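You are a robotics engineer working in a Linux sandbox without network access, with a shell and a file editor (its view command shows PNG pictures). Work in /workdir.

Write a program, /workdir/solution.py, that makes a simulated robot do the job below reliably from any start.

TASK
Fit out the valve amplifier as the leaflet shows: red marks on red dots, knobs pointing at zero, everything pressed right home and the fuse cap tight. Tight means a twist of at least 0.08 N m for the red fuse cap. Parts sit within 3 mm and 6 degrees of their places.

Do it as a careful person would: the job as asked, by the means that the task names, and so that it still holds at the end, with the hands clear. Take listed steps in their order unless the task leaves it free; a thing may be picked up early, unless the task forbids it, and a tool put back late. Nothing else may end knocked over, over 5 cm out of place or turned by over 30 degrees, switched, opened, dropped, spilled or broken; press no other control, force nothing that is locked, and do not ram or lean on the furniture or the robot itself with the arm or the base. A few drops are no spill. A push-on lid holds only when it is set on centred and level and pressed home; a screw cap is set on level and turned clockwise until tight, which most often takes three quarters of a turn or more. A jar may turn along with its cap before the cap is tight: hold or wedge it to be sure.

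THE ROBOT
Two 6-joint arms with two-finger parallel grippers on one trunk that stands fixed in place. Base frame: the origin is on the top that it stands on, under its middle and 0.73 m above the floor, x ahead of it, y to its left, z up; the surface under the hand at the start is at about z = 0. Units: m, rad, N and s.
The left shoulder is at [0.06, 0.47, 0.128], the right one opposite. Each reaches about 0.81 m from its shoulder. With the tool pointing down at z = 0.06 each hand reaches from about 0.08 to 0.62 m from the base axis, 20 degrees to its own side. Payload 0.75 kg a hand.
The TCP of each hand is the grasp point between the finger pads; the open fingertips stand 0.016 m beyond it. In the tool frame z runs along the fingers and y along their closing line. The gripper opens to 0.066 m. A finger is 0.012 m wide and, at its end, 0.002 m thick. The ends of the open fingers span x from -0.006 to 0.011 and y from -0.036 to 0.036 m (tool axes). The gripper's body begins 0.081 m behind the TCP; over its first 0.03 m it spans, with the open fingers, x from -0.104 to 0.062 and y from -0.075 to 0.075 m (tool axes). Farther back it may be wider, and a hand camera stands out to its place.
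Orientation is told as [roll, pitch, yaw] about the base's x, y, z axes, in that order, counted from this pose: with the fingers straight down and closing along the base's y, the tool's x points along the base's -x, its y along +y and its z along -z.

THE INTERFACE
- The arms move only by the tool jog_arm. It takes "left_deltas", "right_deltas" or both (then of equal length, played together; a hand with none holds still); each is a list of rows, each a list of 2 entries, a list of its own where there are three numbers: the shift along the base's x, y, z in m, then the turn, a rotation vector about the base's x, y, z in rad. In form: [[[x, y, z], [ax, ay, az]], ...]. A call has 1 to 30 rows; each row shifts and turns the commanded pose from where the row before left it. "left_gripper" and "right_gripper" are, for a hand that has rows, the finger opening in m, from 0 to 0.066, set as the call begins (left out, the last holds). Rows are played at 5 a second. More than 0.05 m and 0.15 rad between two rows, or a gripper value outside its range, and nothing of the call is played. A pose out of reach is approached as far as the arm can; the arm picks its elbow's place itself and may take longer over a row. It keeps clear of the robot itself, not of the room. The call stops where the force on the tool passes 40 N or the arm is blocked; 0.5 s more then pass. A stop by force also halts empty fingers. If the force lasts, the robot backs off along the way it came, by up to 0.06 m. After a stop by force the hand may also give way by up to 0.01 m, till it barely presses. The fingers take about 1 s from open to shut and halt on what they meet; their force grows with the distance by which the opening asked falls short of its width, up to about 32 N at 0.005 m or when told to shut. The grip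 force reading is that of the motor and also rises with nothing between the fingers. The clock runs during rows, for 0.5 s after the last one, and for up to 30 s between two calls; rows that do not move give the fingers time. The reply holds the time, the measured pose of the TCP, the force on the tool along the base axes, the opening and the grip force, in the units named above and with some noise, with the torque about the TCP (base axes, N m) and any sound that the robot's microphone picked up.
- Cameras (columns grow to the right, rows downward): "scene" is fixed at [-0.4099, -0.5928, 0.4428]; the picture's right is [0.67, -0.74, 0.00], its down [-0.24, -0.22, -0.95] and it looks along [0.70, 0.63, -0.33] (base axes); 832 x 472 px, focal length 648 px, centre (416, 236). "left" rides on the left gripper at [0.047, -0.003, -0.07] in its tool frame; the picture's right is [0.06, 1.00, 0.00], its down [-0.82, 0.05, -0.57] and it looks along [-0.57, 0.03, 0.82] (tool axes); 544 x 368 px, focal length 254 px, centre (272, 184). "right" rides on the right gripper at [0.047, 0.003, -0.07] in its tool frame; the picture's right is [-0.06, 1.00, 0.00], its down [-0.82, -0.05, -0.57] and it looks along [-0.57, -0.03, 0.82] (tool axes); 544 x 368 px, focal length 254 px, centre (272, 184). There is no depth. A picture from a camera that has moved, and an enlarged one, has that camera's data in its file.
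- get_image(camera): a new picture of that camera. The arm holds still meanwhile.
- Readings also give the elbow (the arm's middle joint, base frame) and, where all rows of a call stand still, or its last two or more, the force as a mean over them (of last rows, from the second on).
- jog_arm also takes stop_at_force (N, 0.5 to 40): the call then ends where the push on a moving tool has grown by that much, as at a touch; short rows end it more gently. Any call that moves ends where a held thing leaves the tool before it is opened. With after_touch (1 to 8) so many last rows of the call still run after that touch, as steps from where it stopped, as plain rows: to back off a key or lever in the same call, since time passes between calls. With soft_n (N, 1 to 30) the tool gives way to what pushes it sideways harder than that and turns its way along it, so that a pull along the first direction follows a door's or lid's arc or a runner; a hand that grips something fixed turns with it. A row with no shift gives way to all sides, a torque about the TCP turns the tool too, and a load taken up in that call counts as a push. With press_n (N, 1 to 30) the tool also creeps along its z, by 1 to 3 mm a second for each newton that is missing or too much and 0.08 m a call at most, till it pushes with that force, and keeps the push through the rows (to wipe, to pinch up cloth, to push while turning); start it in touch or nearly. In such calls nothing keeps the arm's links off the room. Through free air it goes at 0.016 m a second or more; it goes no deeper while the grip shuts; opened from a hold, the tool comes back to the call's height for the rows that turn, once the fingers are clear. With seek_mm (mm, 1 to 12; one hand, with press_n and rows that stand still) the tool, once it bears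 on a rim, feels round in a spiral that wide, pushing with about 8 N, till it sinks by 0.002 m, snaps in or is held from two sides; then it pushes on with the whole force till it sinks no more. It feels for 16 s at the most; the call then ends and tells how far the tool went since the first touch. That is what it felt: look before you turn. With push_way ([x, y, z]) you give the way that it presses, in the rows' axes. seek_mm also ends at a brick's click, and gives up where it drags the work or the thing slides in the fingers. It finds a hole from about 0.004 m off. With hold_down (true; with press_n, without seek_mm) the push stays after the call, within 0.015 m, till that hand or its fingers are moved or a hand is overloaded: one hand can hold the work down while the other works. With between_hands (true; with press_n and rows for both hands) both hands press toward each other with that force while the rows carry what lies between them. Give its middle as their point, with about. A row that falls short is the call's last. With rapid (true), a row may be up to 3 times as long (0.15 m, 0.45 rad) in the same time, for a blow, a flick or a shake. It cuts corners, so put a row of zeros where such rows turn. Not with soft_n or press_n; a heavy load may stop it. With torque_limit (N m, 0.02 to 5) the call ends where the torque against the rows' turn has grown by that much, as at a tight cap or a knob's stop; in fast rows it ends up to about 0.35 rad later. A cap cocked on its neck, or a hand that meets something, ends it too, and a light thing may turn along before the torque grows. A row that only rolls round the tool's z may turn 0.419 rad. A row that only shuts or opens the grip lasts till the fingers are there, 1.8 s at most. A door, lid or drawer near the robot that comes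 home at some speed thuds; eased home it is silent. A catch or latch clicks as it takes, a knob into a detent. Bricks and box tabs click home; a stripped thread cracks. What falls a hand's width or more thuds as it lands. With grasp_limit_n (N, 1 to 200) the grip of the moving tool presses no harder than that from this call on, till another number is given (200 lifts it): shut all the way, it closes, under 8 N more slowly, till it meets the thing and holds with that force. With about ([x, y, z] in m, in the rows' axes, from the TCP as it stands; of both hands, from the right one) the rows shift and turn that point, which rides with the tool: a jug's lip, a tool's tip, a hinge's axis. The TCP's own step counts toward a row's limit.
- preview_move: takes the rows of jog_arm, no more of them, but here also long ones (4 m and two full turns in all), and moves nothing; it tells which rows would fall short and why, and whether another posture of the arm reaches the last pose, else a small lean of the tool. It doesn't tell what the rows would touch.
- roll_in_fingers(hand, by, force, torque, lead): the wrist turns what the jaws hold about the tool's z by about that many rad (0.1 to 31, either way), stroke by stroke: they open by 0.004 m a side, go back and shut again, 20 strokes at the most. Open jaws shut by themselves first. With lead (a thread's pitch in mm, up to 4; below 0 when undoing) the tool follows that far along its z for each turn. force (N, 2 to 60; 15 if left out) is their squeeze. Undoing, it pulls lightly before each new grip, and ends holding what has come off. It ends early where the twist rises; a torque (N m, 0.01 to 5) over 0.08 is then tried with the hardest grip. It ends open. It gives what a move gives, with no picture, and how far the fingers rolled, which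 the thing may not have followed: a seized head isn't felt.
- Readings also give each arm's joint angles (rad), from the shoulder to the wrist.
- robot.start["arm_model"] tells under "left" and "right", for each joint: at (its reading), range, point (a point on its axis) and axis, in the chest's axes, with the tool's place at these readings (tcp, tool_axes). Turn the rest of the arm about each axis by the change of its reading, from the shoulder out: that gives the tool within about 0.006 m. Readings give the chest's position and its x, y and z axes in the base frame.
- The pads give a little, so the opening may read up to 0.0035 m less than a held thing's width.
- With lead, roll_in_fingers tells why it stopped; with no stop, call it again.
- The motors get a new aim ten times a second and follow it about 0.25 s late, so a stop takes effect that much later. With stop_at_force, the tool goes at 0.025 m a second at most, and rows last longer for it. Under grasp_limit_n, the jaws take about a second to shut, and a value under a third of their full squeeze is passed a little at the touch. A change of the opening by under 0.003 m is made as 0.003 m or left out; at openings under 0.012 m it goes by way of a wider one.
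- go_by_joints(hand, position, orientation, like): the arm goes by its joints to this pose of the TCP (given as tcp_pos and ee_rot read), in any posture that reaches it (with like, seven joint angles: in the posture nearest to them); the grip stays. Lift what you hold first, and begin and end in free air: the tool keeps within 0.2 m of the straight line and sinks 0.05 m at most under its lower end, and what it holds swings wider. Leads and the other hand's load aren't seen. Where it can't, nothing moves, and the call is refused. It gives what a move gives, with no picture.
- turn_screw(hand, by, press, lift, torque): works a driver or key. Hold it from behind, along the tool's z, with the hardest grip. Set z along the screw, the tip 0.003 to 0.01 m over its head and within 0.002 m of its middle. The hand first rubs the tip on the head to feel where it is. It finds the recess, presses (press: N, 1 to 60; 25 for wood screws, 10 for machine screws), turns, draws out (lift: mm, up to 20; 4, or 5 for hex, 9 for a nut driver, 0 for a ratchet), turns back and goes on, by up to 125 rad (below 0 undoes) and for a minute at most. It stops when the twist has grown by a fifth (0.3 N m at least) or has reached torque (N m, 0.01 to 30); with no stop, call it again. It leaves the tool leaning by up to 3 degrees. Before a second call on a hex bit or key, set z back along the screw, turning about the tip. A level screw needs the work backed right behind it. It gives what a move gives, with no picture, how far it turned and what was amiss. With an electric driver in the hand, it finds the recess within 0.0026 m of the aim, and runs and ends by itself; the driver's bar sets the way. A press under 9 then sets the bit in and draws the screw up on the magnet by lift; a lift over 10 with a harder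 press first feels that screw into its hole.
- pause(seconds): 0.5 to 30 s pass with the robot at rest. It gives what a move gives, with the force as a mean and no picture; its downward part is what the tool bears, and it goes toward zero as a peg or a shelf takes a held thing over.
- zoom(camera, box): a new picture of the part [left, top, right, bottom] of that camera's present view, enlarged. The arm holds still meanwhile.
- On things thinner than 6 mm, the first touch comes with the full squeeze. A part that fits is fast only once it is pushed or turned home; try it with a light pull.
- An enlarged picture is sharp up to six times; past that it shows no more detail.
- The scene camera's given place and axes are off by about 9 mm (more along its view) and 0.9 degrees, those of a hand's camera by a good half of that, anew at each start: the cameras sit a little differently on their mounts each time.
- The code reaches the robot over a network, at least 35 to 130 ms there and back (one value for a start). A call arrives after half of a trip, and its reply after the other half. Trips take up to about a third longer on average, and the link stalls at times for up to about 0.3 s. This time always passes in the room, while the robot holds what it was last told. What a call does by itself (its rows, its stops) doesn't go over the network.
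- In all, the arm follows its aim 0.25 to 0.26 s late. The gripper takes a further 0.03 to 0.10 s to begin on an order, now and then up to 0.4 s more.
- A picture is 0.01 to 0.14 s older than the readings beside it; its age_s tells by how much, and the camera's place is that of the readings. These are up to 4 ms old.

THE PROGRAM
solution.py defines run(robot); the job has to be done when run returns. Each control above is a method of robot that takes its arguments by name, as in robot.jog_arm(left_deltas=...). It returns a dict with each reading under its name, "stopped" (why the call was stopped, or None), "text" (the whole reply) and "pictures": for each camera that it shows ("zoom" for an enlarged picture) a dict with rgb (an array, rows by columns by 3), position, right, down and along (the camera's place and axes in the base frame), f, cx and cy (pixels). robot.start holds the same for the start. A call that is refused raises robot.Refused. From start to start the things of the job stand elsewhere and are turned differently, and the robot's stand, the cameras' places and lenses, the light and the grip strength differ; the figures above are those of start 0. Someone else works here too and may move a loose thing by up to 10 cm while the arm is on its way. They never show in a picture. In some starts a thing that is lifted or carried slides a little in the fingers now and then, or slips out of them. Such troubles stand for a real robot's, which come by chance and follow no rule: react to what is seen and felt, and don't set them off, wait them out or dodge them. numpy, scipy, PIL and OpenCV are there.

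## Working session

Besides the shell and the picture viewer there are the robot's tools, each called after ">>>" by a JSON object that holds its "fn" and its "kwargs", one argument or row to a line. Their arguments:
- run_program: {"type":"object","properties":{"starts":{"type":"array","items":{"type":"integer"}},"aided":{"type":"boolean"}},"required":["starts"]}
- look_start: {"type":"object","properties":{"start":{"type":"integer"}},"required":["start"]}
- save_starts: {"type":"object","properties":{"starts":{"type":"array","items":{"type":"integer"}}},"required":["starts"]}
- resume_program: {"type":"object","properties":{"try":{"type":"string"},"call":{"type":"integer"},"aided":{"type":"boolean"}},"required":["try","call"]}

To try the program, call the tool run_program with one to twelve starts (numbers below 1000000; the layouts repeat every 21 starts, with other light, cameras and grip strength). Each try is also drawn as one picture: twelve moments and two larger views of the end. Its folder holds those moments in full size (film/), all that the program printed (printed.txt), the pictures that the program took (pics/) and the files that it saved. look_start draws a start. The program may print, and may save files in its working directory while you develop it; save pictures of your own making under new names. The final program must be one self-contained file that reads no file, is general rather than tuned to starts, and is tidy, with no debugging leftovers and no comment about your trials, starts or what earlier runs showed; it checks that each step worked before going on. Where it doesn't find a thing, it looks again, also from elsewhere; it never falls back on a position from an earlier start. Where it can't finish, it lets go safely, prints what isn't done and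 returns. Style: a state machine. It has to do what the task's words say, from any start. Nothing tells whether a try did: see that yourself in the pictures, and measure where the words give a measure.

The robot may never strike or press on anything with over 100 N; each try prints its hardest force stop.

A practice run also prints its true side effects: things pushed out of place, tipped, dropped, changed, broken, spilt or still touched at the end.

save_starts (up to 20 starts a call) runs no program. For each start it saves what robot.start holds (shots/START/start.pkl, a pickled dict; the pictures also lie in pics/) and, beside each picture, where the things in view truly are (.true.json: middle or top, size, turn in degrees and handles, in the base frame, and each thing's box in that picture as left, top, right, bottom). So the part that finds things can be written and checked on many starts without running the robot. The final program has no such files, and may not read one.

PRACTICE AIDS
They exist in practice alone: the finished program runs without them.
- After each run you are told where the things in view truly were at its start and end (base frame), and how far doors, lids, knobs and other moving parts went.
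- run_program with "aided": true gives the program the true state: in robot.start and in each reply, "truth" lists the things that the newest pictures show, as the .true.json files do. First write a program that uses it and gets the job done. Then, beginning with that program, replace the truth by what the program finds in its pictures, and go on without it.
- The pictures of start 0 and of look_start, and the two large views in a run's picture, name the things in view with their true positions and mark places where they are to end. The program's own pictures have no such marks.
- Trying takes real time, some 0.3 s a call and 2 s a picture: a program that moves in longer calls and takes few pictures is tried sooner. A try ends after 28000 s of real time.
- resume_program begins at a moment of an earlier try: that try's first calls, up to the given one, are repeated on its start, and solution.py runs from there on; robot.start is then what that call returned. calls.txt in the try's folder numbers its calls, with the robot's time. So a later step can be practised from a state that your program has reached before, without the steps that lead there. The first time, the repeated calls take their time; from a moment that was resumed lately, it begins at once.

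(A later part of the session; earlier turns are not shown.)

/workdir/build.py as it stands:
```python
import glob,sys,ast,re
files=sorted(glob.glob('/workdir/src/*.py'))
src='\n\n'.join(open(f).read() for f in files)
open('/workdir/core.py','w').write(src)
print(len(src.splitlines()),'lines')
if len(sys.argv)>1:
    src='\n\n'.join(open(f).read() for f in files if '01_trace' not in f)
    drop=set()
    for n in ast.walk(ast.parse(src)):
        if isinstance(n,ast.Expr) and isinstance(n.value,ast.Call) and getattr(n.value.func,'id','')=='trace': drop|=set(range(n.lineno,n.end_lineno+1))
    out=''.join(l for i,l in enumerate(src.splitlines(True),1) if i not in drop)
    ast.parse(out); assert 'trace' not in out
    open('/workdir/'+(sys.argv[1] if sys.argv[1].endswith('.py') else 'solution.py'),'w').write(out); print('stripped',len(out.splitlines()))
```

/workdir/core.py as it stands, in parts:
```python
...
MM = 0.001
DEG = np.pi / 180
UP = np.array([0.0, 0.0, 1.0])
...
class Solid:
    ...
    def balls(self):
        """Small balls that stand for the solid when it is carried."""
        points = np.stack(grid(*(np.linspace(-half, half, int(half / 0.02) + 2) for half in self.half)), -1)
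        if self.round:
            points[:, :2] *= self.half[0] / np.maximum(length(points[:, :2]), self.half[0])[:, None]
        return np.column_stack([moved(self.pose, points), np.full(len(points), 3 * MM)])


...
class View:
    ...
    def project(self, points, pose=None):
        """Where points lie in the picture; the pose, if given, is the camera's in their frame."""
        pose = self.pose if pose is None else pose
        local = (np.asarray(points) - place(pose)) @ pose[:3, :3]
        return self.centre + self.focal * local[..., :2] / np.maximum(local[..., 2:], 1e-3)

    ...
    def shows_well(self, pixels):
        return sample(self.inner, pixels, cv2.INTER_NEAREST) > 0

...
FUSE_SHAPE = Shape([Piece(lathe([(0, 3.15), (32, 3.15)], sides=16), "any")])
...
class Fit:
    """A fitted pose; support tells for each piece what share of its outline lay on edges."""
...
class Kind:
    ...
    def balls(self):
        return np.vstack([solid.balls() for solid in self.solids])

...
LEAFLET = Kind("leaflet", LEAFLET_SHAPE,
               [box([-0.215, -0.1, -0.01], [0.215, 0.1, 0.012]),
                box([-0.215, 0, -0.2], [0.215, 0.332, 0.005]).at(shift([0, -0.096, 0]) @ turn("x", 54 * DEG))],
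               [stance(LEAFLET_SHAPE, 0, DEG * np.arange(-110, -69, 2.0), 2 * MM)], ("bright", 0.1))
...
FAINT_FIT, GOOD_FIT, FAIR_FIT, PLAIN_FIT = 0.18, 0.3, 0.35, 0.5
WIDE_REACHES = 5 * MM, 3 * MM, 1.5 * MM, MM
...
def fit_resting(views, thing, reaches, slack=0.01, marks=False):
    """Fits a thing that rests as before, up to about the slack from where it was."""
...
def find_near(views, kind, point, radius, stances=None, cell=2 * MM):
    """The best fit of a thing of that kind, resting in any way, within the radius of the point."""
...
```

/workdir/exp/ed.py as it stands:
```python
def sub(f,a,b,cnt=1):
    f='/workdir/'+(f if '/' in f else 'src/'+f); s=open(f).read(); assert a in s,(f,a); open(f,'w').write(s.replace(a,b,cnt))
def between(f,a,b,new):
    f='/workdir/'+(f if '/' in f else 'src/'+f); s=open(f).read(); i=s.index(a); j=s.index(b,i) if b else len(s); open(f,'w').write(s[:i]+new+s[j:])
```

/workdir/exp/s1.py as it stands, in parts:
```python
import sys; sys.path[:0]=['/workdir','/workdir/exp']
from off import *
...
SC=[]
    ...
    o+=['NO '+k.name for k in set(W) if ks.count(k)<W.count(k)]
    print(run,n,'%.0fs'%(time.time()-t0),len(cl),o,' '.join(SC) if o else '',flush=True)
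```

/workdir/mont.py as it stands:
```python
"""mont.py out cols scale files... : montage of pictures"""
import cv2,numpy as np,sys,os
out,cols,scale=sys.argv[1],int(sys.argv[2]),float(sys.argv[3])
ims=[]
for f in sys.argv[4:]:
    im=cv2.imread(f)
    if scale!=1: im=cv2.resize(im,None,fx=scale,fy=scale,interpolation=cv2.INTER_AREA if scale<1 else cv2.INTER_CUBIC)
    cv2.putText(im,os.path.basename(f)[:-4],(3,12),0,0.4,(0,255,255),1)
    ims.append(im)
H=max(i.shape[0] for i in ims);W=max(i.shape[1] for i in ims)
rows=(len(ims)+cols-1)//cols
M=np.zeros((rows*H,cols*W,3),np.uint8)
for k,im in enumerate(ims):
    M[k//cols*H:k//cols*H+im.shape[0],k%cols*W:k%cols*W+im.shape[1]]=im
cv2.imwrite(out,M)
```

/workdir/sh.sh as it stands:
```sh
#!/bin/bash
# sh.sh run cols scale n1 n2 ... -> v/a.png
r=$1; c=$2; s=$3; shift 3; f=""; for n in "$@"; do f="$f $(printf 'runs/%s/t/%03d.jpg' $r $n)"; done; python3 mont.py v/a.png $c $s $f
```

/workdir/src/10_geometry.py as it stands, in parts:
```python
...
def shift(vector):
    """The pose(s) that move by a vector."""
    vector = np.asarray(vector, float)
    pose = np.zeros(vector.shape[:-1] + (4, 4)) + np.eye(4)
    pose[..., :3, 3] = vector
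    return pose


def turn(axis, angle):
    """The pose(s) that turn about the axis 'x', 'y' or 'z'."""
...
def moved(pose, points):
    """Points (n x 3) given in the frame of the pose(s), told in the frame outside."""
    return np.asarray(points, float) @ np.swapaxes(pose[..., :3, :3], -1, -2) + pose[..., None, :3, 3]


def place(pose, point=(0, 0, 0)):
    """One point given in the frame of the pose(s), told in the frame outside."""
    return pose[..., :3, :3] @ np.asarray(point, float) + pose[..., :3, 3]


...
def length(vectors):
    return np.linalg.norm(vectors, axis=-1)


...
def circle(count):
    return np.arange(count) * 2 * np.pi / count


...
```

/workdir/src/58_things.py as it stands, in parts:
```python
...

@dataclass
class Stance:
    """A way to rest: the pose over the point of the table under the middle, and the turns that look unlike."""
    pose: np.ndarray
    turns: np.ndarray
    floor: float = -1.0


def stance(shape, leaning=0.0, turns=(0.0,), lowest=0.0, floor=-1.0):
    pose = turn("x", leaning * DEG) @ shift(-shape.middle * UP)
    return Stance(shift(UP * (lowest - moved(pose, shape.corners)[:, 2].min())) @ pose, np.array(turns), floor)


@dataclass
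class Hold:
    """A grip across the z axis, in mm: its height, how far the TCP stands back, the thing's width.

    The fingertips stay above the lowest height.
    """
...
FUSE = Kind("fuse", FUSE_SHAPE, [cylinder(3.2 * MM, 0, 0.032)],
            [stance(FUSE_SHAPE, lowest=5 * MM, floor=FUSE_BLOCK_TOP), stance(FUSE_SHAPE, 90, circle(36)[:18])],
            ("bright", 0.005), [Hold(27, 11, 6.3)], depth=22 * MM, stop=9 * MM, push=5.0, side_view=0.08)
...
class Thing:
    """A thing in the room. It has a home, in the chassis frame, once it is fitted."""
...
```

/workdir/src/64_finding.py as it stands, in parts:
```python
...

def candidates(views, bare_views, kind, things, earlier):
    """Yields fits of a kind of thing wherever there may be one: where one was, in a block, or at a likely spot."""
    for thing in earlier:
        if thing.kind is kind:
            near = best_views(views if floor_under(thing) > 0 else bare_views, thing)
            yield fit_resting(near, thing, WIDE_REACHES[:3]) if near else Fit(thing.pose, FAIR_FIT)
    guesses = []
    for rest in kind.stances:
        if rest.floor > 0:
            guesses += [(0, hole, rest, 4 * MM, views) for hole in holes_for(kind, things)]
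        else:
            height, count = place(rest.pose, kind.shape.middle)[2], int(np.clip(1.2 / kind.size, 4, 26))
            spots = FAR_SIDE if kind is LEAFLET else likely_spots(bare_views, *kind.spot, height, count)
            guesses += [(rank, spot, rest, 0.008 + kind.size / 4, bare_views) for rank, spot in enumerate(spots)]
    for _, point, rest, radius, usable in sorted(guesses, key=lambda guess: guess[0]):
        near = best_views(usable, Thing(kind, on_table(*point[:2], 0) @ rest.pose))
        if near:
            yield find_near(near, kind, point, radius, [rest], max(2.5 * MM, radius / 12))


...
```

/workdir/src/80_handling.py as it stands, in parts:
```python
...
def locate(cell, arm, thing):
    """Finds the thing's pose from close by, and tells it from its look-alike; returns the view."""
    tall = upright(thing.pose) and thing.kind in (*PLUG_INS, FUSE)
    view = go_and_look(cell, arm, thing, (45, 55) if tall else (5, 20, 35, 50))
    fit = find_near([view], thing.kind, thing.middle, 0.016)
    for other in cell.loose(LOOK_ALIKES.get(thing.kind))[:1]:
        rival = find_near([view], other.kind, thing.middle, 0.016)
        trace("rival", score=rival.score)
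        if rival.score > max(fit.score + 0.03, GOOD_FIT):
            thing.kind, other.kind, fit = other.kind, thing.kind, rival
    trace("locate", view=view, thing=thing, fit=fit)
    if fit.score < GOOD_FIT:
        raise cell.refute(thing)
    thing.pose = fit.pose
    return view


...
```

```bash
cd /workdir && python3 - <<'EOF'
import sys; sys.path.insert(0,'/workdir/exp')
from ed import *
between('58_things.py','@dataclass\nclass Stance','@dataclass\nclass Hold','''@dataclass
class Stance:
    """A way to rest: the pose over the point of the table under the middle, and the turns that look unlike.

    Below the floor the thing is hidden in a block. The odds are less than one for a rare stance.
    """
    pose: np.ndarray
    turns: np.ndarray
    floor: float
    odds: float


def stance(shape, leaning=0.0, turns=(0.0,), lowest=0.0, floor=-1.0, odds=1.0):
    pose = turn("x", leaning * DEG) @ shift(-shape.middle * UP)
    return Stance(shift(UP * (lowest - moved(pose, shape.corners)[:, 2].min())) @ pose, np.array(turns), floor, odds)


''')
sub('58_things.py','stance(FUSE_SHAPE, 90, circle(36)[:18])','stance(FUSE_SHAPE, 90, circle(36)[:18], odds=0.5)')
sub('64_finding.py','''def candidates(''','''def rescored(views, kind, fit, odds=1.0):
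    """The fit, scored in each view by itself, since the views do not quite agree."""
    if fit.score > FAINT_FIT:
        fits = [fit_resting([view], Thing(kind, fit.pose), (2.5 * MM, 1.5 * MM), 2 * MM) for view in views]
        fit.score = np.average([each.score for each in fits], weights=[each.amount.sum() + 1e-9 for each in fits])
    return Fit(fit.pose, odds * fit.score)


def candidates(''')
sub('64_finding.py','yield fit_resting(near, thing, WIDE_REACHES[:3]) if near','yield rescored(near, kind, fit_resting(near, thing, WIDE_REACHES[:3])) if near')
sub('64_finding.py','yield find_near(near, kind, point, radius, [rest], max(2.5 * MM, radius / 12))','yield rescored(near, kind, find_near(near, kind, point, radius, [rest], max(2.5 * MM, radius / 12)), rest.odds)')
sub('exp/s1.py',"' '.join(SC) if o else ''","' '.join(SC[4:])")
EOF
python3 build.py; (timeout 550 python3 exp/s1.py 025_start22,025_start26 2 | cut -c1-330 & timeout 550 python3 exp/s1.py 025_start23,025_start25 2 | cut -c1-330; wait)
```

```text
2707 lines
025_start23 0 17s 8 ['small valve off 113', 'large valve off 293'] citor[[0.7, 0.12]] e cap[[0.78]]  knob[[0.54, 0.24, 0.19], [0.48, 0.25, 0.23]] valve[[0.54, 0.53, 0.51, 0.46], [0.54, 0.53, 0.51, 0.46], [0.48, 0.43, 0.39, 0.31]] fuse[[0.64]]
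025_start23 1 16s 7 [] citor[[0.6, 0.12]] e cap[[0.78]]  knob[[0.46, 0.3, 0.25], [0.46, 0.24, 0.24]] valve[[0.65, 0.62, 0.48, 0.46], [0.65, 0.62, 0.48, 0.46], [0.53, 0.48, 0.46, 0.4]] fuse[[0.65]]
025_start25 0 15s 10 ['capacitor off 23'] citor[[0.51, 0.22]] e cap[[0.75]]  knob[[0.64, 0.26, 0.24], [0.6, 0.28, 0.27]] valve[[0.58, 0.55, 0.53, 0.39], [0.58, 0.55, 0.53, 0.39], [0.67, 0.51, 0.41, 0.38]] fuse[[0.73]]
025_start25 1 11s 10 [] citor[[0.49, 0.13]] e cap[[0.81]]  knob[[0.61, 0.24, 0.23], [0.63, 0.27, 0.26]] valve[[0.62, 0.3]] fuse[[0.74]]
025_start22 0 21s 16 [] citor[[0.74, 0.22]] e cap[[0.85]]  knob[[0.54, 0.21, 0.21], [0.5, 0.26, 0.24]] valve[[0.51, 0.49, 0.38, 0.35], [0.51, 0.49, 0.38, 0.35], [0.49, 0.45, 0.36, 0.33]] fuse[[0.48, 0.39]]
025_start22 1 18s 10 ['small valve off 153', 'large valve off 291'] citor[[0.72, 0.24]] e cap[[0.71]]  knob[[0.52, 0.24, 0.22], [0.47, 0.26, 0.26]] valve[[0.5, 0.48, 0.4, 0.32], [0.5, 0.48, 0.4, 0.32], [0.42, 0.4, 0.39, 0.27]] fuse[[0.53]]
025_start26 0 18s 7 [] citor[[0.66, 0.24]] e cap[[0.78]]  knob[[0.62, 0.31, 0.29], [0.6, 0.32, 0.31]] valve[[0.56, 0.54, 0.53, 0.33], [0.56, 0.54, 0.53, 0.33], [0.54, 0.42, 0.36, 0.3]] fuse[[0.77]]
025_start26 1 20s 15 [] citor[[0.66, 0.28]] e cap[[0.84]]  knob[[0.66, 0.26, 0.25], [0.59, 0.38, 0.28]] valve[[0.66, 0.53, 0.5, 0.35], [0.66, 0.53, 0.5, 0.35], [0.56, 0.52, 0.39, 0.3]] fuse[[0.7]]
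```

```bash
cd /workdir && python3 - <<'EOF'
import sys; sys.path.insert(0,'/workdir/exp')
from ed import *
between('64_finding.py','def best_views(','def candidates(','''def shares_shown(views, thing):
    points = moved(thing.pose, thing.kind.balls[:, :3])
    return np.array([view.shows_well(view.project(points)).mean() for view in views])


def best_views(views, thing):
    """The views that show most of a thing."""
    shares = shares_shown(views, thing)
    ranks = shares - 0.3 * np.array([length(place(view.pose) - thing.middle) for view in views])
    count, least = (len(views), 0.02) if thing.kind is LEAFLET else (3, max(0.6 * shares.max(), 0.1))
    return [views[index] for index in np.argsort(-ranks)[:count] if shares[index] > least]


def rescored(views, kind, fit, odds=1.0):
    """The fit, scored in each view by itself, since the views do not quite agree. It counts less if half hidden."""
    thing = Thing(kind, fit.pose)
    if fit.score <= FAINT_FIT or kind is LEAFLET:
        return fit
    fits = [fit_resting([view], thing, (2.5 * MM, 1.5 * MM), 2 * MM) for view in views]
    score = np.average([each.score for each in fits], weights=[each.amount.sum() + 1e-9 for each in fits])
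    return Fit(fit.pose, score * odds * min(0.4 + shares_shown(views, thing).max(), 1))


''')
EOF
python3 build.py; (timeout 550 python3 exp/s1.py 025_start22,025_start26 2 | cut -c1-330 & timeout 550 python3 exp/s1.py 025_start23,025_start25 2 | cut -c1-330; wait)
```

```text
2713 lines
025_start23 0 17s 6 ['small valve off 150', 'large valve off 293'] citor[[0.7, 0.12]] e cap[[0.78]]  knob[[0.54, 0.24, 0.19], [0.48, 0.25, 0.23]] valve[[0.54, 0.53, 0.46, 0.4], [0.54, 0.53, 0.46, 0.4], [0.48, 0.43, 0.39, 0.31]] fuse[[0.64]]
025_start23 1 16s 7 [] citor[[0.6, 0.12]] e cap[[0.78]]  knob[[0.46, 0.3, 0.25], [0.46, 0.24, 0.24]] valve[[0.65, 0.62, 0.46, 0.38], [0.65, 0.62, 0.46, 0.38], [0.53, 0.48, 0.46, 0.36]] fuse[[0.65]]
025_start25 0 14s 10 ['capacitor off 23'] citor[[0.51, 0.22]] e cap[[0.75]]  knob[[0.64, 0.24, 0.24], [0.6, 0.27, 0.25]] valve[[0.58, 0.55, 0.53, 0.35], [0.58, 0.55, 0.53, 0.35], [0.67, 0.51, 0.41, 0.34]] fuse[[0.73]]
025_start25 1 10s 10 [] citor[[0.49, 0.13]] e cap[[0.81]]  knob[[0.61, 0.24, 0.23], [0.63, 0.27, 0.26]] valve[[0.62, 0.3]] fuse[[0.74]]
025_start22 0 20s 16 [] citor[[0.74, 0.22]] e cap[[0.85]]  knob[[0.54, 0.21, 0.21], [0.5, 0.26, 0.24]] valve[[0.51, 0.49, 0.38, 0.35], [0.51, 0.49, 0.38, 0.35], [0.49, 0.45, 0.36, 0.33]] fuse[[0.48, 0.39]]
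025_start22 1 17s 10 ['small valve off 153', 'large valve off 291'] citor[[0.72, 0.24]] e cap[[0.71]]  knob[[0.52, 0.24, 0.22], [0.47, 0.26, 0.26]] valve[[0.5, 0.48, 0.4, 0.31], [0.5, 0.48, 0.4, 0.31], [0.42, 0.4, 0.39, 0.27]] fuse[[0.53]]
025_start26 0 17s 7 [] citor[[0.66, 0.24]] e cap[[0.78]]  knob[[0.62, 0.31, 0.29], [0.6, 0.32, 0.31]] valve[[0.56, 0.54, 0.53, 0.33], [0.56, 0.54, 0.53, 0.33], [0.54, 0.42, 0.36, 0.3]] fuse[[0.77]]
025_start26 1 17s 15 [] citor[[0.66, 0.28]] e cap[[0.84]]  knob[[0.66, 0.26, 0.25], [0.59, 0.28, 0.28]] valve[[0.66, 0.53, 0.5, 0.32], [0.66, 0.53, 0.5, 0.32], [0.56, 0.52, 0.39, 0.3]] fuse[[0.7]]
```

```bash
cd /workdir && python3 - <<'EOF'
import sys; sys.path.insert(0,'/workdir/exp')
from ed import *
sub('80_handling.py','''    fit = find_near([view], thing.kind, thing.middle, 0.016)
''','''    radius = min(0.012 + thing.kind.size / 6, 0.028)
    fit = find_near([view], thing.kind, thing.middle, radius)
''')
sub('80_handling.py','other.kind, thing.middle, 0.016)','other.kind, thing.middle, radius)')
EOF
python3 build.py
```

```text
2714 lines
```

>>> {"fn": "run_program", "kwargs": {
  "starts": [27,28,29,30,31,32,33,34,35,36],
  "aided": true
}}

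```text
start 27: the program ran to its end; ended at 375 s after 236 calls; force stops 0; side effects: va fuse is still touched; picture: runs/027_start27/film.png
truly, at the start (base frame, m): amplifier chassis middle [0.422, 0.025, 0.048], turned -87.0 degrees; ceramic fuse middle [0.269, -0.108, 0.021], turned -61.0 degrees; small valve middle [0.322, 0.303, 0.05], turned -70.0 degrees; small valve middle [0.255, 0.263, 0.015], turned 8.0 degrees; large valve middle [0.388, 0.237, 0.059], turned -105.0 degrees; blue can capacitor middle [0.47, 0.246, 0.017], turned 19.0 degrees; red fuse cap middle [0.253, -0.215, 0.011], turned -113.0 degrees; large cream knob middle [0.213, 0.178, 0.01], turned -98.0 degrees; small cream knob middle [0.21, 0.006, 0.01], turned 37.0 degrees; valve guard middle [0.455, -0.263, 0.032], turned 112.0 degrees; beech valve block middle [0.355, 0.27, 0.011], turned -90.0 degrees; beech fuse block middle [0.269, -0.108, 0.008], turned -61.0 degrees; leaflet middle [0.634, 0.02, 0.133], turned -90.0 degrees; green dotted key middle [0.415, -0.398, 0.009], turned -89.0 degrees
truly, at the end (base frame, m): amplifier chassis middle [0.422, 0.025, 0.048], turned -87.0 degrees; ceramic fuse middle [0.258, 0.44, 0.281], turned 69.0 degrees; small valve middle [0.322, 0.303, 0.05], turned -70.0 degrees; small valve middle [0.255, 0.263, 0.015], turned 8.0 degrees; large valve middle [0.388, 0.237, 0.059], turned -105.0 degrees; blue can capacitor middle [0.47, 0.246, 0.017], turned 19.0 degrees; red fuse cap middle [0.253, -0.215, 0.011], turned -113.0 degrees; large cream knob middle [0.213, 0.178, 0.01], turned -98.0 degrees; valve guard middle [0.455, -0.263, 0.032], turned 112.0 degrees; black key middle [0.27, -0.445, 0.015], turned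 -89.0 degrees; black key middle [0.27, -0.5, 0.015], turned -92.0 degrees; black key middle [0.27, -0.555, 0.015], turned -86.0 degrees; purple dotted key middle [0.415, -0.452, 0.009], turned -90.0 degrees; green dotted key middle [0.415, -0.398, 0.009], turned -89.0 degrees; orange dotted key middle [0.415, -0.506, 0.009], turned -91.0 degrees; blue dotted key middle [0.415, -0.56, 0.009], turned -89.0 degrees

start 28: the program ran to its end; ended at 655 s after 479 calls; force stops 0; side effects: none; picture: runs/027_start28/film.png
truly, at the start (base frame, m): amplifier chassis middle [0.327, -0.001, 0.048], turned -89.0 degrees; ceramic fuse middle [0.133, -0.151, 0.021], turned -60.0 degrees; small valve middle [0.324, 0.374, 0.015], turned 3.0 degrees; small valve middle [0.27, 0.218, 0.05], turned -119.0 degrees; large valve middle [0.43, 0.278, 0.018], turned 165.0 degrees; blue can capacitor middle [0.085, 0.281, 0.017], turned -107.0 degrees; large cream knob middle [0.146, 0.211, 0.01], turned 60.0 degrees; small cream knob middle [0.129, 0.053, 0.01], turned -44.0 degrees; valve guard middle [0.368, -0.276, 0.032], turned -92.0 degrees; beech valve block middle [0.303, 0.251, 0.011], turned -89.0 degrees; beech fuse block middle [0.133, -0.151, 0.008], turned -60.0 degrees; leaflet middle [0.575, 0.02, 0.133], turned -90.0 degrees; green dotted key middle [0.365, -0.398, 0.009], turned -89.0 degrees
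truly, at the end (base frame, m): amplifier chassis middle [0.327, -0.001, 0.048], turned -89.0 degrees; ceramic fuse middle [0.133, -0.151, 0.021], turned -60.0 degrees; small valve middle [0.352, 0.055, 0.08], turned -90.0 degrees; small valve middle [0.35, 0.103, 0.08], turned -90.0 degrees; large valve middle [0.353, 0.003, 0.089], turned -90.0 degrees; blue can capacitor middle [0.085, 0.281, 0.017], turned -107.0 degrees; large cream knob middle [0.146, 0.211, 0.01], turned 60.0 degrees; small cream knob middle [0.129, 0.053, 0.01], turned -44.0 degrees; valve guard middle [0.368, -0.276, 0.032], turned -92.0 degrees; black key middle [0.22, -0.445, 0.015], turned -89.0 degrees; black key middle [0.22, -0.5, 0.015], turned -92.0 degrees; purple dotted key middle [0.365, -0.452, 0.009], turned -90.0 degrees; green dotted key middle [0.365, -0.398, 0.009], turned -89.0 degrees; black key middle [0.22, -0.555, 0.015], turned -86.0 degrees; orange dotted key middle [0.365, -0.506, 0.009], turned -91.0 degrees; blue dotted key middle [0.365, -0.56, 0.009], turned -89.0 degrees

start 29: the program ran to its end; ended at 503 s after 301 calls; force stops 0; side effects: va fuse is still touched; picture: runs/027_start29/film.png
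truly, at the start (base frame, m): amplifier chassis middle [0.38, 0.016, 0.048], turned -87.0 degrees; ceramic fuse middle [0.244, -0.161, 0.021], turned -85.0 degrees; small valve middle [0.389, 0.411, 0.015], turned -177.0 degrees; small valve middle [0.206, 0.275, 0.015], turned 147.0 degrees; large valve middle [0.39, 0.274, 0.018], turned 168.0 degrees; blue can capacitor middle [0.053, 0.193, 0.017], turned 38.0 degrees; red fuse cap middle [0.227, -0.236, 0.011], turned -108.0 degrees; large cream knob middle [0.201, 0.158, 0.01], turned -58.0 degrees; small cream knob middle [0.133, 0.029, 0.01], turned -39.0 degrees; valve guard middle [0.445, -0.304, 0.032], turned -7.0 degrees; beech fuse block middle [0.244, -0.161, 0.008], turned -85.0 degrees; beech valve block middle [0.305, 0.27, 0.011], turned -90.0 degrees; leaflet middle [0.584, 0.02, 0.133], turned -90.0 degrees; green dotted key middle [0.365, -0.398, 0.009], turned -89.0 degrees
truly, at the end (base frame, m): amplifier chassis middle [0.38, 0.016, 0.048], turned -87.0 degrees; ceramic fuse middle [0.258, -0.44, 0.288], turned 86.0 degrees; small valve middle [0.389, 0.411, 0.015], turned -177.0 degrees; small valve middle [0.206, 0.275, 0.015], turned 147.0 degrees; large valve middle [0.39, 0.274, 0.018], turned 168.0 degrees; blue can capacitor middle [0.053, 0.193, 0.017], turned 38.0 degrees; red fuse cap middle [0.227, -0.236, 0.011], turned -108.0 degrees; large cream knob middle [0.201, 0.158, 0.01], turned -58.0 degrees; small cream knob middle [0.133, 0.029, 0.01], turned -39.0 degrees; valve guard middle [0.445, -0.304, 0.032], turned -7.0 degrees; black key middle [0.22, -0.445, 0.015], turned -89.0 degrees; purple dotted key middle [0.365, -0.452, 0.009], turned -90.0 degrees; green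 dotted key middle [0.365, -0.398, 0.009], turned -89.0 degrees; orange dotted key middle [0.365, -0.506, 0.009], turned -91.0 degrees; blue dotted key middle [0.365, -0.56, 0.009], turned -89.0 degrees; beech valve block middle [0.305, 0.27, 0.011], turned -90.0 degrees

start 30: the program ran to its end; ended at 412 s after 264 calls; force stops 0; side effects: none; picture: runs/027_start30/film.png
truly, at the start (base frame, m): amplifier chassis middle [0.37, 0.034, 0.048], turned -87.0 degrees; ceramic fuse middle [0.236, -0.165, 0.021], turned -62.0 degrees; small valve middle [0.269, 0.352, 0.015], turned -79.0 degrees; small valve middle [0.272, 0.237, 0.05], turned -120.0 degrees; large valve middle [0.338, 0.237, 0.059], turned -105.0 degrees; blue can capacitor middle [0.426, 0.285, 0.017], turned 170.0 degrees; red fuse cap middle [0.237, -0.225, 0.011], turned 70.0 degrees; large cream knob middle [0.142, 0.205, 0.01], turned -71.0 degrees; small cream knob middle [0.215, -0.041, 0.01], turned 37.0 degrees; valve guard middle [0.386, -0.279, 0.032], turned 91.0 degrees; beech fuse block middle [0.236, -0.165, 0.008], turned -62.0 degrees; leaflet middle [0.578, 0.041, 0.133], turned -87.0 degrees; beech valve block middle [0.305, 0.27, 0.011], turned -90.0 degrees; green dotted key middle [0.365, -0.398, 0.009], turned -89.0 degrees
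truly, at the end (base frame, m): amplifier chassis middle [0.37, 0.034, 0.048], turned -87.0 degrees; ceramic fuse middle [0.236, -0.165, 0.021], turned -62.0 degrees; small valve middle [0.269, 0.352, 0.015], turned -79.0 degrees; small valve middle [0.39, 0.139, 0.08], turned -88.0 degrees; large valve middle [0.338, 0.237, 0.059], turned -105.0 degrees; blue can capacitor middle [0.426, 0.285, 0.017], turned 170.0 degrees; red fuse cap middle [0.237, -0.225, 0.011], turned 70.0 degrees; large cream knob middle [0.142, 0.205, 0.01], turned -71.0 degrees; small cream knob middle [0.215, -0.041, 0.01], turned 37.0 degrees; valve guard middle [0.386, -0.279, 0.032], turned 91.0 degrees; black key middle [0.22, -0.5, 0.015], turned -92.0 degrees; purple dotted key middle [0.365, -0.452, 0.009], turned -90.0 degrees; green dotted key middle [0.365, -0.398, 0.009], turned -89.0 degrees; orange dotted key middle [0.365, -0.506, 0.009], turned -91.0 degrees; blue dotted key middle [0.365, -0.56, 0.009], turned -89.0 degrees; beech valve block middle [0.305, 0.27, 0.011], turned -90.0 degrees

start 31: the program ran to its end; ended at 355 s after 218 calls; force stops 0; side effects: va fuse is still touched; picture: runs/027_start31/film.png
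truly, at the start (base frame, m): amplifier chassis middle [0.393, 0.065, 0.048], turned -83.0 degrees; ceramic fuse middle [0.259, -0.009, 0.021], turned -83.0 degrees; small valve middle [0.379, 0.338, 0.05], turned -71.0 degrees; small valve middle [0.378, 0.272, 0.05], turned -121.0 degrees; large valve middle [0.444, 0.271, 0.059], turned -106.0 degrees; blue can capacitor middle [0.536, 0.355, 0.017], turned 67.0 degrees; red fuse cap middle [0.312, -0.231, 0.011], turned 36.0 degrees; large cream knob middle [0.085, 0.102, 0.01], turned -82.0 degrees; small cream knob middle [0.194, 0.144, 0.01], turned -42.0 degrees; valve guard middle [0.554, -0.222, 0.032], turned -2.0 degrees; beech fuse block middle [0.259, -0.009, 0.008], turned -83.0 degrees; beech valve block middle [0.412, 0.304, 0.011], turned -91.0 degrees; leaflet middle [0.611, 0.09, 0.133], turned -87.0 degrees; green dotted key middle [0.415, -0.348, 0.009], turned -89.0 degrees; black key middle [0.27, -0.395, 0.015], turned -89.0 degrees
truly, at the end (base frame, m): amplifier chassis middle [0.393, 0.065, 0.048], turned -83.0 degrees; ceramic fuse middle [0.258, 0.436, 0.283], turned 3.0 degrees; small valve middle [0.379, 0.338, 0.05], turned -71.0 degrees; small valve middle [0.378, 0.272, 0.05], turned -121.0 degrees; large valve middle [0.444, 0.271, 0.059], turned -106.0 degrees; blue can capacitor middle [0.536, 0.355, 0.017], turned 67.0 degrees; red fuse cap middle [0.312, -0.231, 0.011], turned 36.0 degrees; large cream knob middle [0.085, 0.102, 0.01], turned -82.0 degrees; small cream knob middle [0.194, 0.144, 0.01], turned -42.0 degrees; valve guard middle [0.554, -0.222, 0.032], turned -2.0 degrees; black key middle [0.27, -0.45, 0.015], turned -92.0 degrees; black key middle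 [0.27, -0.395, 0.015], turned -89.0 degrees; black key middle [0.27, -0.505, 0.015], turned -86.0 degrees; orange dotted key middle [0.415, -0.456, 0.009], turned -91.0 degrees; purple dotted key middle [0.415, -0.402, 0.009], turned -90.0 degrees; blue dotted key middle [0.415, -0.51, 0.009], turned -89.0 degrees

start 32: the program ran to its end; ended at 452 s after 310 calls; force stops 0; side effects: none; picture: runs/027_start32/film.png
truly, at the start (base frame, m): amplifier chassis middle [0.287, -0.048, 0.048], turned 180.0 degrees; ceramic fuse middle [0.226, -0.184, 0.021], turned -53.0 degrees; small valve middle [0.112, 0.283, 0.015], turned 132.0 degrees; small valve middle [0.256, 0.197, 0.05], turned -122.0 degrees; large valve middle [0.415, 0.218, 0.018], turned 109.0 degrees; blue can capacitor middle [0.379, 0.341, 0.017], turned 48.0 degrees; red fuse cap middle [0.238, -0.282, 0.011], turned -165.0 degrees; large cream knob middle [0.101, 0.109, 0.01], turned -103.0 degrees; small cream knob middle [0.192, 0.138, 0.01], turned 36.0 degrees; valve guard middle [0.376, -0.271, 0.032], turned 135.0 degrees; beech fuse block middle [0.226, -0.184, 0.008], turned -53.0 degrees; beech valve block middle [0.289, 0.229, 0.011], turned -92.0 degrees; leaflet middle [0.584, 0.02, 0.133], turned -90.0 degrees; green dotted key middle [0.365, -0.398, 0.009], turned -89.0 degrees; purple dotted key middle [0.365, -0.452, 0.009], turned -90.0 degrees; orange dotted key middle [0.365, -0.506, 0.009], turned -91.0 degrees
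truly, at the end (base frame, m): amplifier chassis middle [0.287, -0.048, 0.048], turned 180.0 degrees; ceramic fuse middle [0.226, -0.184, 0.021], turned -53.0 degrees; small valve middle [0.112, 0.283, 0.015], turned 132.0 degrees; small valve middle [0.391, -0.074, 0.08], turned -179.0 degrees; large valve middle [0.415, 0.218, 0.018], turned 109.0 degrees; blue can capacitor middle [0.379, 0.341, 0.017], turned 48.0 degrees; red fuse cap middle [0.238, -0.282, 0.011], turned -165.0 degrees; large cream knob middle [0.101, 0.109, 0.01], turned -103.0 degrees; small cream knob middle [0.192, 0.138, 0.01], turned 36.0 degrees; valve guard middle [0.376, -0.271, 0.032], turned 135.0 degrees; black key middle [0.22, -0.445, 0.015], turned -89.0 degrees; black key middle [0.22, -0.5, 0.015], turned -92.0 degrees; purple dotted key middle [0.365, -0.452, 0.009], turned -90.0 degrees; green dotted key middle [0.365, -0.398, 0.009], turned -89.0 degrees; black key middle [0.22, -0.555, 0.015], turned -86.0 degrees; orange dotted key middle [0.365, -0.506, 0.009], turned -91.0 degrees

start 33: the program ran to its end; ended at 492 s after 345 calls; force stops 0; side effects: va fuse is still touched; picture: runs/027_start33/film.png
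truly, at the start (base frame, m): amplifier chassis middle [0.364, 0.012, 0.048], turned -85.0 degrees; small valve middle [0.309, 0.285, 0.05], turned -71.0 degrees; small valve middle [0.308, 0.22, 0.05], turned -121.0 degrees; large valve middle [0.481, 0.257, 0.018], turned -4.0 degrees; blue can capacitor middle [0.137, 0.049, 0.017], turned 131.0 degrees; large cream knob middle [0.21, 0.196, 0.01], turned -156.0 degrees; small cream knob middle [0.18, -0.044, 0.01], turned -99.0 degrees; valve guard middle [0.497, -0.279, 0.032], turned 142.0 degrees; beech valve block middle [0.342, 0.252, 0.011], turned -91.0 degrees; beech fuse block middle [0.203, -0.179, 0.008], turned -58.0 degrees; leaflet middle [0.624, 0.046, 0.133], turned -90.0 degrees; green dotted key middle [0.415, -0.398, 0.009], turned -89.0 degrees; black key middle [0.27, -0.445, 0.015], turned -89.0 degrees; purple dotted key middle [0.415, -0.452, 0.009], turned -90.0 degrees
truly, at the end (base frame, m): amplifier chassis middle [0.364, 0.012, 0.048], turned -85.0 degrees; ceramic fuse middle [0.254, -0.445, 0.283], turned 169.0 degrees; small valve middle [0.309, 0.285, 0.05], turned -71.0 degrees; small valve middle [0.308, 0.22, 0.05], turned -121.0 degrees; large valve middle [0.481, 0.257, 0.018], turned -4.0 degrees; blue can capacitor middle [0.137, 0.049, 0.017], turned 131.0 degrees; red fuse cap middle [0.246, -0.241, 0.011], turned -126.0 degrees; large cream knob middle [0.21, 0.196, 0.01], turned -156.0 degrees; small cream knob middle [0.18, -0.044, 0.01], turned -99.0 degrees; valve guard middle [0.497, -0.279, 0.032], turned 142.0 degrees; black key middle [0.27, -0.445, 0.015], turned -89.0 degrees; black key middle [0.27, -0.5, 0.015], turned -92.0 degrees; black key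 middle [0.27, -0.555, 0.015], turned -86.0 degrees; purple dotted key middle [0.415, -0.452, 0.009], turned -90.0 degrees; green dotted key middle [0.415, -0.398, 0.009], turned -89.0 degrees; orange dotted key middle [0.415, -0.506, 0.009], turned -91.0 degrees

start 34: the program ran to its end; ended at 422 s after 277 calls; force stops 0; side effects: none; picture: runs/027_start34/film.png
truly, at the start (base frame, m): amplifier chassis middle [0.32, 0.02, 0.048], turned -90.0 degrees; ceramic fuse middle [0.168, -0.1, 0.021], turned -128.0 degrees; small valve middle [0.18, 0.363, 0.015], turned -24.0 degrees; small valve middle [0.182, 0.171, 0.015], turned -151.0 degrees; large valve middle [0.377, 0.288, 0.059], turned -69.0 degrees; blue can capacitor middle [0.445, 0.117, 0.017], turned -22.0 degrees; red fuse cap middle [0.252, -0.268, 0.011], turned -9.0 degrees; large cream knob middle [0.113, -0.009, 0.01], turned 112.0 degrees; small cream knob middle [0.194, -0.024, 0.01], turned -107.0 degrees; valve guard middle [0.396, -0.254, 0.032], turned 115.0 degrees; beech fuse block middle [0.168, -0.1, 0.008], turned -128.0 degrees; beech valve block middle [0.331, 0.296, 0.011], turned -54.0 degrees; leaflet middle [0.584, 0.02, 0.133], turned -90.0 degrees; green dotted key middle [0.365, -0.398, 0.009], turned -89.0 degrees
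truly, at the end (base frame, m): amplifier chassis middle [0.32, 0.02, 0.048], turned -90.0 degrees; ceramic fuse middle [0.168, -0.1, 0.021], turned -128.0 degrees; small valve middle [0.18, 0.363, 0.015], turned -24.0 degrees; small valve middle [0.346, 0.125, 0.08], turned -90.0 degrees; large valve middle [0.377, 0.288, 0.059], turned -69.0 degrees; blue can capacitor middle [0.445, 0.117, 0.017], turned -22.0 degrees; red fuse cap middle [0.252, -0.268, 0.011], turned -9.0 degrees; large cream knob middle [0.113, -0.009, 0.01], turned 112.0 degrees; small cream knob middle [0.194, -0.024, 0.01], turned -107.0 degrees; valve guard middle [0.396, -0.254, 0.032], turned 115.0 degrees; black key middle [0.22, -0.445, 0.015], turned -89.0 degrees; black key middle [0.22, -0.5, 0.015], turned -92.0 degrees; purple dotted key middle [0.365, -0.452, 0.009], turned -90.0 degrees; green dotted key middle [0.365, -0.398, 0.009], turned -89.0 degrees; orange dotted key middle [0.365, -0.506, 0.009], turned -91.0 degrees; beech valve block middle [0.331, 0.296, 0.011], turned -54.0 degrees

start 35: the program ran to its end; ended at 348 s after 227 calls; force stops 0; side effects: va fuse is still touched; picture: runs/027_start35/film.png
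truly, at the start (base frame, m): amplifier chassis middle [0.25, -0.015, 0.048], turned 0.0 degrees; small valve middle [0.111, 0.287, 0.015], turned -175.0 degrees; small valve middle [0.29, 0.246, 0.05], turned -110.0 degrees; large valve middle [0.406, 0.228, 0.018], turned 101.0 degrees; blue can capacitor middle [0.293, 0.134, 0.017], turned 136.0 degrees; red fuse cap middle [0.174, -0.249, 0.011], turned -36.0 degrees; large cream knob middle [0.068, 0.12, 0.01], turned 98.0 degrees; small cream knob middle [0.162, 0.105, 0.01], turned -70.0 degrees; valve guard middle [0.398, -0.275, 0.032], turned 127.0 degrees; beech valve block middle [0.317, 0.284, 0.011], turned -80.0 degrees; leaflet middle [0.563, 0.061, 0.133], turned -90.0 degrees; beech fuse block middle [0.25, -0.229, 0.008], turned -62.0 degrees; green dotted key middle [0.365, -0.398, 0.009], turned -89.0 degrees; purple dotted key middle [0.365, -0.452, 0.009], turned -90.0 degrees; black key middle [0.22, -0.445, 0.015], turned -89.0 degrees
truly, at the end (base frame, m): amplifier chassis middle [0.25, -0.015, 0.048], turned 0.0 degrees; ceramic fuse middle [0.258, -0.445, 0.29], turned 38.0 degrees; small valve middle [0.111, 0.287, 0.015], turned -175.0 degrees; small valve middle [0.29, 0.246, 0.05], turned -110.0 degrees; large valve middle [0.406, 0.228, 0.018], turned 101.0 degrees; blue can capacitor middle [0.293, 0.134, 0.017], turned 136.0 degrees; red fuse cap middle [0.174, -0.249, 0.011], turned -36.0 degrees; large cream knob middle [0.068, 0.12, 0.01], turned 98.0 degrees; small cream knob middle [0.162, 0.105, 0.01], turned -70.0 degrees; valve guard middle [0.398, -0.275, 0.032], turned 127.0 degrees; black key middle [0.22, -0.445, 0.015], turned -89.0 degrees; black key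 middle [0.22, -0.5, 0.015], turned -92.0 degrees; purple dotted key middle [0.365, -0.452, 0.009], turned -90.0 degrees; black key middle [0.22, -0.555, 0.015], turned -86.0 degrees; green dotted key middle [0.365, -0.398, 0.009], turned -89.0 degrees; orange dotted key middle [0.365, -0.506, 0.009], turned -91.0 degrees

start 36: the program ran to its end; ended at 887 s after 584 calls; force stops 5, the hardest at 57 N; side effects: none; picture: runs/027_start36/film.png
truly, at the start (base frame, m): amplifier chassis middle [0.368, -0.073, 0.048], turned 0.0 degrees; ceramic fuse middle [0.375, -0.223, 0.021], turned -92.0 degrees; small valve middle [0.171, 0.263, 0.015], turned -83.0 degrees; small valve middle [0.244, 0.254, 0.015], turned -166.0 degrees; large valve middle [0.474, 0.257, 0.018], turned -3.0 degrees; blue can capacitor middle [0.439, 0.378, 0.017], turned -91.0 degrees; red fuse cap middle [0.174, -0.168, 0.011], turned 66.0 degrees; large cream knob middle [0.29, 0.155, 0.01], turned -84.0 degrees; small cream knob middle [0.143, 0.081, 0.01], turned 147.0 degrees; valve guard middle [0.232, -0.325, 0.032], turned -18.0 degrees; beech fuse block middle [0.375, -0.223, 0.008], turned -92.0 degrees; beech valve block middle [0.355, 0.27, 0.011], turned -90.0 degrees; leaflet middle [0.634, 0.02, 0.133], turned -90.0 degrees; green dotted key middle [0.415, -0.398, 0.009], turned -89.0 degrees; black key middle [0.27, -0.445, 0.015], turned -89.0 degrees; purple dotted key middle [0.415, -0.452, 0.009], turned -90.0 degrees
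truly, at the end (base frame, m): amplifier chassis middle [0.368, -0.073, 0.048], turned 0.0 degrees; ceramic fuse middle [0.375, -0.223, 0.021], turned -92.0 degrees; small valve middle [0.312, -0.047, 0.08], turned -1.0 degrees; small valve middle [0.264, -0.048, 0.08], turned -1.0 degrees; large valve middle [0.364, -0.047, 0.089], turned -1.0 degrees; blue can capacitor middle [0.439, 0.378, 0.017], turned -91.0 degrees; red fuse cap middle [0.174, -0.168, 0.011], turned 66.0 degrees; large cream knob middle [0.29, 0.155, 0.01], turned -84.0 degrees; small cream knob middle [0.143, 0.081, 0.01], turned 147.0 degrees; valve guard middle [0.232, -0.325, 0.032], turned -18.0 degrees; black key middle [0.27, -0.445, 0.015], turned -89.0 degrees; black key middle [0.27, -0.5, 0.015], turned -92.0 degrees; black key middle [0.27, -0.555, 0.015], turned -86.0 degrees; purple dotted key middle [0.415, -0.452, 0.009], turned -90.0 degrees; green dotted key middle [0.415, -0.398, 0.009], turned -89.0 degrees; orange dotted key middle [0.415, -0.506, 0.009], turned -91.0 degrees
```

```bash
cd /workdir; python3 st.py 027 | cut -c1-190
```

```text
# 027_start27
   [164|280] SETBACK ALIGN Setback the chassis is not where it was | align:2627 align:2347 measure:2293 look:2281
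   [223|366] SETBACK SET_DOWN Setback there is no place for the fuse as it is held | set_down:2618 choose_rest:2008
   [231|370] SETBACK FINISH Setback there is no place for the fuse as it is held | put_away:2710 choose_rest:2008
   [233|375] PRINT Not done: fuse, fuse cap, large knob, small knob, guard
   [236|375] END cpu 60 rss 286
   done: 
# 027_start28
   [368|518] SETBACK TAKE Setback no hand can take the capacitor from where it is | take:2603 choose_grip:1988
   [407|578] SETBACK CHOOSE Missing the capacitor has to be looked for | choose:2577
   [476|655] PRINT Not done: capacitor
   [479|655] END cpu 73 rss 290
   done: svalv svalv/L2 lvalv/L2
# 027_start29
   [116|225] SETBACK TAKE Setback no hand can take the fuse from where it is | take:2603 choose_grip:1988
   [174|322] SETBACK ALIGN Setback the fuse does not come to rest over its place | align:2627 align:2351
   [209|372] SETBACK PRESS Setback the fuse does not show where the fingers should hold it | press:2632 press:2370 measure:2306
   [284|478] SETBACK ALIGN Setback the chassis is not where it was | align:2627 align:2347 measure:2293 look:2281
   [292|492] SETBACK SET_DOWN Setback there is no place for the fuse as it is held | set_down:2618 choose_rest:2008
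   [296|499] SETBACK FINISH Setback there is no place for the fuse as it is held | put_away:2710 choose_rest:2008
   [298|503] PRINT Not done: fuse, fuse cap, large knob, small knob, guard
   [301|503] END cpu 63 rss 273
   done: 
# 027_start30
   [169|290] SETBACK TAKE Setback no hand can take the small valve from where it is | take:2603 choose_grip:1988
   [193|314] SETBACK CHOOSE Missing the small valve has to be looked for | choose:2577
   [261|412] PRINT Not done: small valve, large valve, capacitor
   [264|412] END cpu 73 rss 289
   done: svalv
# 027_start31
   [157|268] SETBACK ALIGN Setback the chassis is not where it was | align:2627 align:2347 measure:2293 look:2281
   [199|334] SETBACK CARRY Setback the chassis is not where it was | carry:2613 arrive:2336 look:2281
   [205|343] SETBACK SET_DOWN Setback there is no place for the fuse as it is held | set_down:2618 choose_rest:2008
   [213|348] SETBACK FINISH Setback there is no place for the fuse as it is held | put_away:2710 choose_rest:2008
   [215|354] PRINT Not done: fuse, fuse cap, large knob, small knob, guard
   [218|354] END cpu 66 rss 285
   done: 
# 027_start32
   [182|290] SETBACK TAKE Setback no hand can take the small valve from where it is | take:2603 choose_grip:1988
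   [216|331] SETBACK CHOOSE Missing the small valve has to be looked for | choose:2577
   [290|432] SETBACK TAKE Setback the fingers did not close on the small valve | take:2604 take:2109
   [307|452] PRINT Not done: small valve, large valve, capacitor
   [310|452] END cpu 80 rss 301
   done: svalv
# 027_start33
   [116|209] SETBACK TAKE Setback no hand can take the fuse from where it is | take:2603 choose_grip:1988
   [197|305] SETBACK ALIGN Setback the fuse does not come to rest over its place | align:2627 align:2351
   [329|472] SETBACK CARRY Setback the fuse does not show where the fingers should hold it | carry:2613 arrive:2338 measure:2306
   [336|484] SETBACK SET_DOWN Setback there is no place for the fuse as it is held | set_down:2618 choose_rest:2008
   [340|485] SETBACK FINISH Setback there is no place for the fuse as it is held | put_away:2710 choose_rest:2008
   [342|492] PRINT Not done: fuse, fuse cap, large knob, small knob, guard
   [345|492] END cpu 66 rss 289
   done: 
# 027_start34
   [185|298] SETBACK TAKE Setback no hand can take the small valve from where it is | take:2603 choose_grip:1988
   [209|330] SETBACK CHOOSE Missing the small valve has to be looked for | choose:2577
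   [274|422] PRINT Not done: small valve, large valve, capacitor
   [277|422] END cpu 76 rss 293
   done: svalv
# 027_start35
   [116|194] SETBACK TAKE Setback no hand can take the fuse from where it is | take:2603 choose_grip:1988
   [135|212] SETBACK CHOOSE Missing the fuse has to be looked for | choose:2577
   [219|336] SETBACK ALIGN Setback the chassis is not where it was | align:2627 align:2347 measure:2293 look:2281
   [220|338] SETBACK FINISH Setback there is no place for the fuse as it is held | put_away:2710 choose_rest:2008
   [224|348] PRINT Not done: fuse, fuse cap, large knob, small knob, guard
   [227|348] END cpu 73 rss 302
   done: 
# 027_start36
   [423|624] !! stopped in row 6 (left hand): the force on the tool passed its limit at 57 N (the readings are from after the stop); the commanded pose i
   [423|624] SETBACK TAKE Setback the left arm was held up: stopped in row 6 (left hand): the force on the tool passed its limit at 57 N (the readings ar
   [486|739] SETBACK CHOOSE Missing the capacitor has to be looked for | choose:2577
   [581|886] PRINT Not done: capacitor
   [584|886] END cpu 87 rss 293
   done: svalv/L2 svalv/L2 lvalv/L2
```

```bash
cd /workdir && grep -n "" runs/027_start27/log.txt | sed -n '/== CHOOSE/,$p' | grep -v "push F" | cut -c1-170 | sed 's/  */ /g' | head -48
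```

```text
17:[118|198] == CHOOSE fuse cpu 54
18:[118|198] == LOCATE fuse cpu 54
19:[121|219] locate [13] fuse 0.68 d [ 0.5 0.6 -0.1 -0. 0. 0. ] 
20:[121|219] == TAKE fuse cpu 54
21:[121|219] grip left cost 1.80 h27 w6 tilt 30 eye [45. 74. 76.]
22:[126|229] last look [14] fuse 0.60 d [-0.7 2.3 -0.7 0. 0.1 -0. ] 
23:[130|236] closed 4.8 gap 30 F 33.2 miss [-1.5 1.8 -1.8 -0.3 -0.2 -0.1]
24:[132|238] held [15] fuse 0.58 d [ 1.5 -1.8 0.8 -0.5 -0. 0.1] (slid 0.60 kept 0.58)
25:[132|238] == CARRY fuse cpu 55
26:[132|238] place cost=0.868 index=-15
27:[135|241] held [16] fuse 0.75 d [-0.1 0. -0. 0.1 0.1 0. ] (slid 0.75 kept 0.75)
28:[139|245] holder [17] holder 0.79 d [-0.3 0.3 -0.5 -0. -0. -0. ] 
29:[142|247] holder [18] holder 0.75 d [-0.2 0.1 -0.4 -0. -0. -0. ] 
30:[142|247] beside [19] fuse 0.74 d [ 2.2 -1. -1.1 -0.2 0.2 0. ] 
31:[142|247] measure [20, 21] fuse 0.64 d [-0.6 -0.8 -0.9 -0.1 0.1 0. ] marks [0, 34] ERR [ 0.6 1.4 48.6 0.1 0.3 -0.1] TRUE [-1. -1. 51.] yaw 73 tilt 1
32:[143|249] == ALIGN fuse cpu 56
33:[150|260] holder [22] holder 0.70 d [-0.1 0.2 -0.3 -0. -0. -0. ] 
34:[150|260] beside [23] fuse 0.48 d [-0.2 -0.6 -3.2 -0.7 0.4 0. ] 
35:[150|260] measure [24, 25] fuse 0.48 d [-0.8 -1.3 -1.3 -0.8 0.4 0. ] marks [0, 33] ERR [-3.4 -0.1 26.5 -0.7 0.4 -0.1] TRUE [ 1. -1. 32.] yaw 73 tilt 1
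36:[157|270] holder [26] holder 0.73 d [-0.2 0.2 -0.4 -0. -0. -0. ] 
37:[157|270] beside [27] fuse 0.45 d [-0.6 0.8 -2.9 -0.4 0.1 0. ] 
38:[157|270] measure [28, 29] fuse 0.45 d [-0.2 -0.5 -0.6 -0.4 0.1 -0. ] marks [0, 32] ERR [-1.3 -0.3 25.7 -0.4 0.2 -0.3] TRUE [-1. 1. 32.] yaw 73 tilt 2
39:[164|280] SETBACK ALIGN Setback the chassis is not where it was | align:2627 align:2347 measure:2293 look:2281
40:[164|280] == RECOVER fuse cpu 56
41:[165|283] == FIND_CHASSIS fuse cpu 56
42:[171|292] chassis right 43 [422.7 24.8 -0.3 0. -0.2 -86.7] ([0.422, 0.025, 0.048], -87.0)
43:[171|292] == CHOOSE fuse cpu 57
44:[171|292] == CARRY fuse cpu 57
45:[171|292] place cost=0.488 index=-14
46:[176|302] held [30] fuse 0.76 d [ 0.1 0.1 0. 0.1 0.1 -0.1] (slid 0.77 kept 0.76)
47:[180|305] holder [31] holder 0.85 d [-0.1 -0. -0.3 -0. -0. -0. ] 
48:[183|307] holder [32] holder 0.81 d [-0.2 -0.1 -0.3 0. -0. -0. ] 
49:[183|307] beside [33] fuse 0.49 d [ 2.5 4.5 1.4 0.1 -0.2 0. ] 
50:[183|307] measure [34, 35] fuse 0.49 d [ 0.2 0.4 0.4 0.2 -0.2 -0. ] marks [4, 36] ERR [ 3.3 5.2 47.2 0.4 -0.5 0.4] TRUE [-2. -1. 49.] yaw 105 tilt 3
51:[184|308] == ALIGN fuse cpu 57
52:[189|315] SETBACK ALIGN Setback the chassis is not where it was | align:2627 align:2347 measure:2293 look:2281
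53:[189|315] == RECOVER fuse cpu 57
54:[190|318] == FIND_CHASSIS fuse cpu 57
55:[196|327] chassis right 42 [420.5 25.1 -1. -0.1 -0. -86.6] ([0.422, 0.025, 0.048], -87.0)
56:[196|327] == CHOOSE fuse cpu 57
57:[196|327] == CARRY fuse cpu 57
58:[196|327] place cost=0.547 index=-15
59:[201|337] held [36] fuse 0.75 d [ 0.1 0.1 -0. 0. -0. -0. ] (slid 0.74 kept 0.75)
60:[205|340] holder [37] holder 0.82 d [-0.2 -0.1 -0.4 -0. -0. -0. ] 
61:[208|343] holder [38] holder 0.81 d [-0.1 -0.1 -0.3 -0. -0. 0. ] 
62:[208|343] beside [39] fuse 0.53 d [ 2.2 3.3 1.6 0.7 -0.5 -0. ] 
63:[208|343] measure [40, 41] fuse 0.53 d [ 0.3 0.6 0.7 0.7 -0.5 -0. ] marks [0, 30] ERR [ 0.1 3.7 51.9 0.9 -0.4 -0.3] TRUE [-1. -2. 53.] yaw 89 tilt 2
64:[209|344] == ALIGN fuse cpu 58
```

```bash
cd /workdir && ./sh.sh 027_start27 3 0.75 15 20 21 24 25 28 29 34 35; ls runs/027_start27/pics | tail -42 | head -24 | tr '\n' ' '
```

```text
213_zoom.json 213_zoom.png 218_zoom.json 218_zoom.png 219_zoom.json 219_zoom.png 226_right.json 226_right.png 227_zoom.json 227_zoom.png 232_zoom.json 232_zoom.png 236_zoom.json 236_zoom.png 237_zoom.json 237_zoom.png 239_zoom.json 239_zoom.png 240_zoom.json 240_zoom.png 247_zoom.json 247_zoom.png 248_zoom.json 248_zoom.png 
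```

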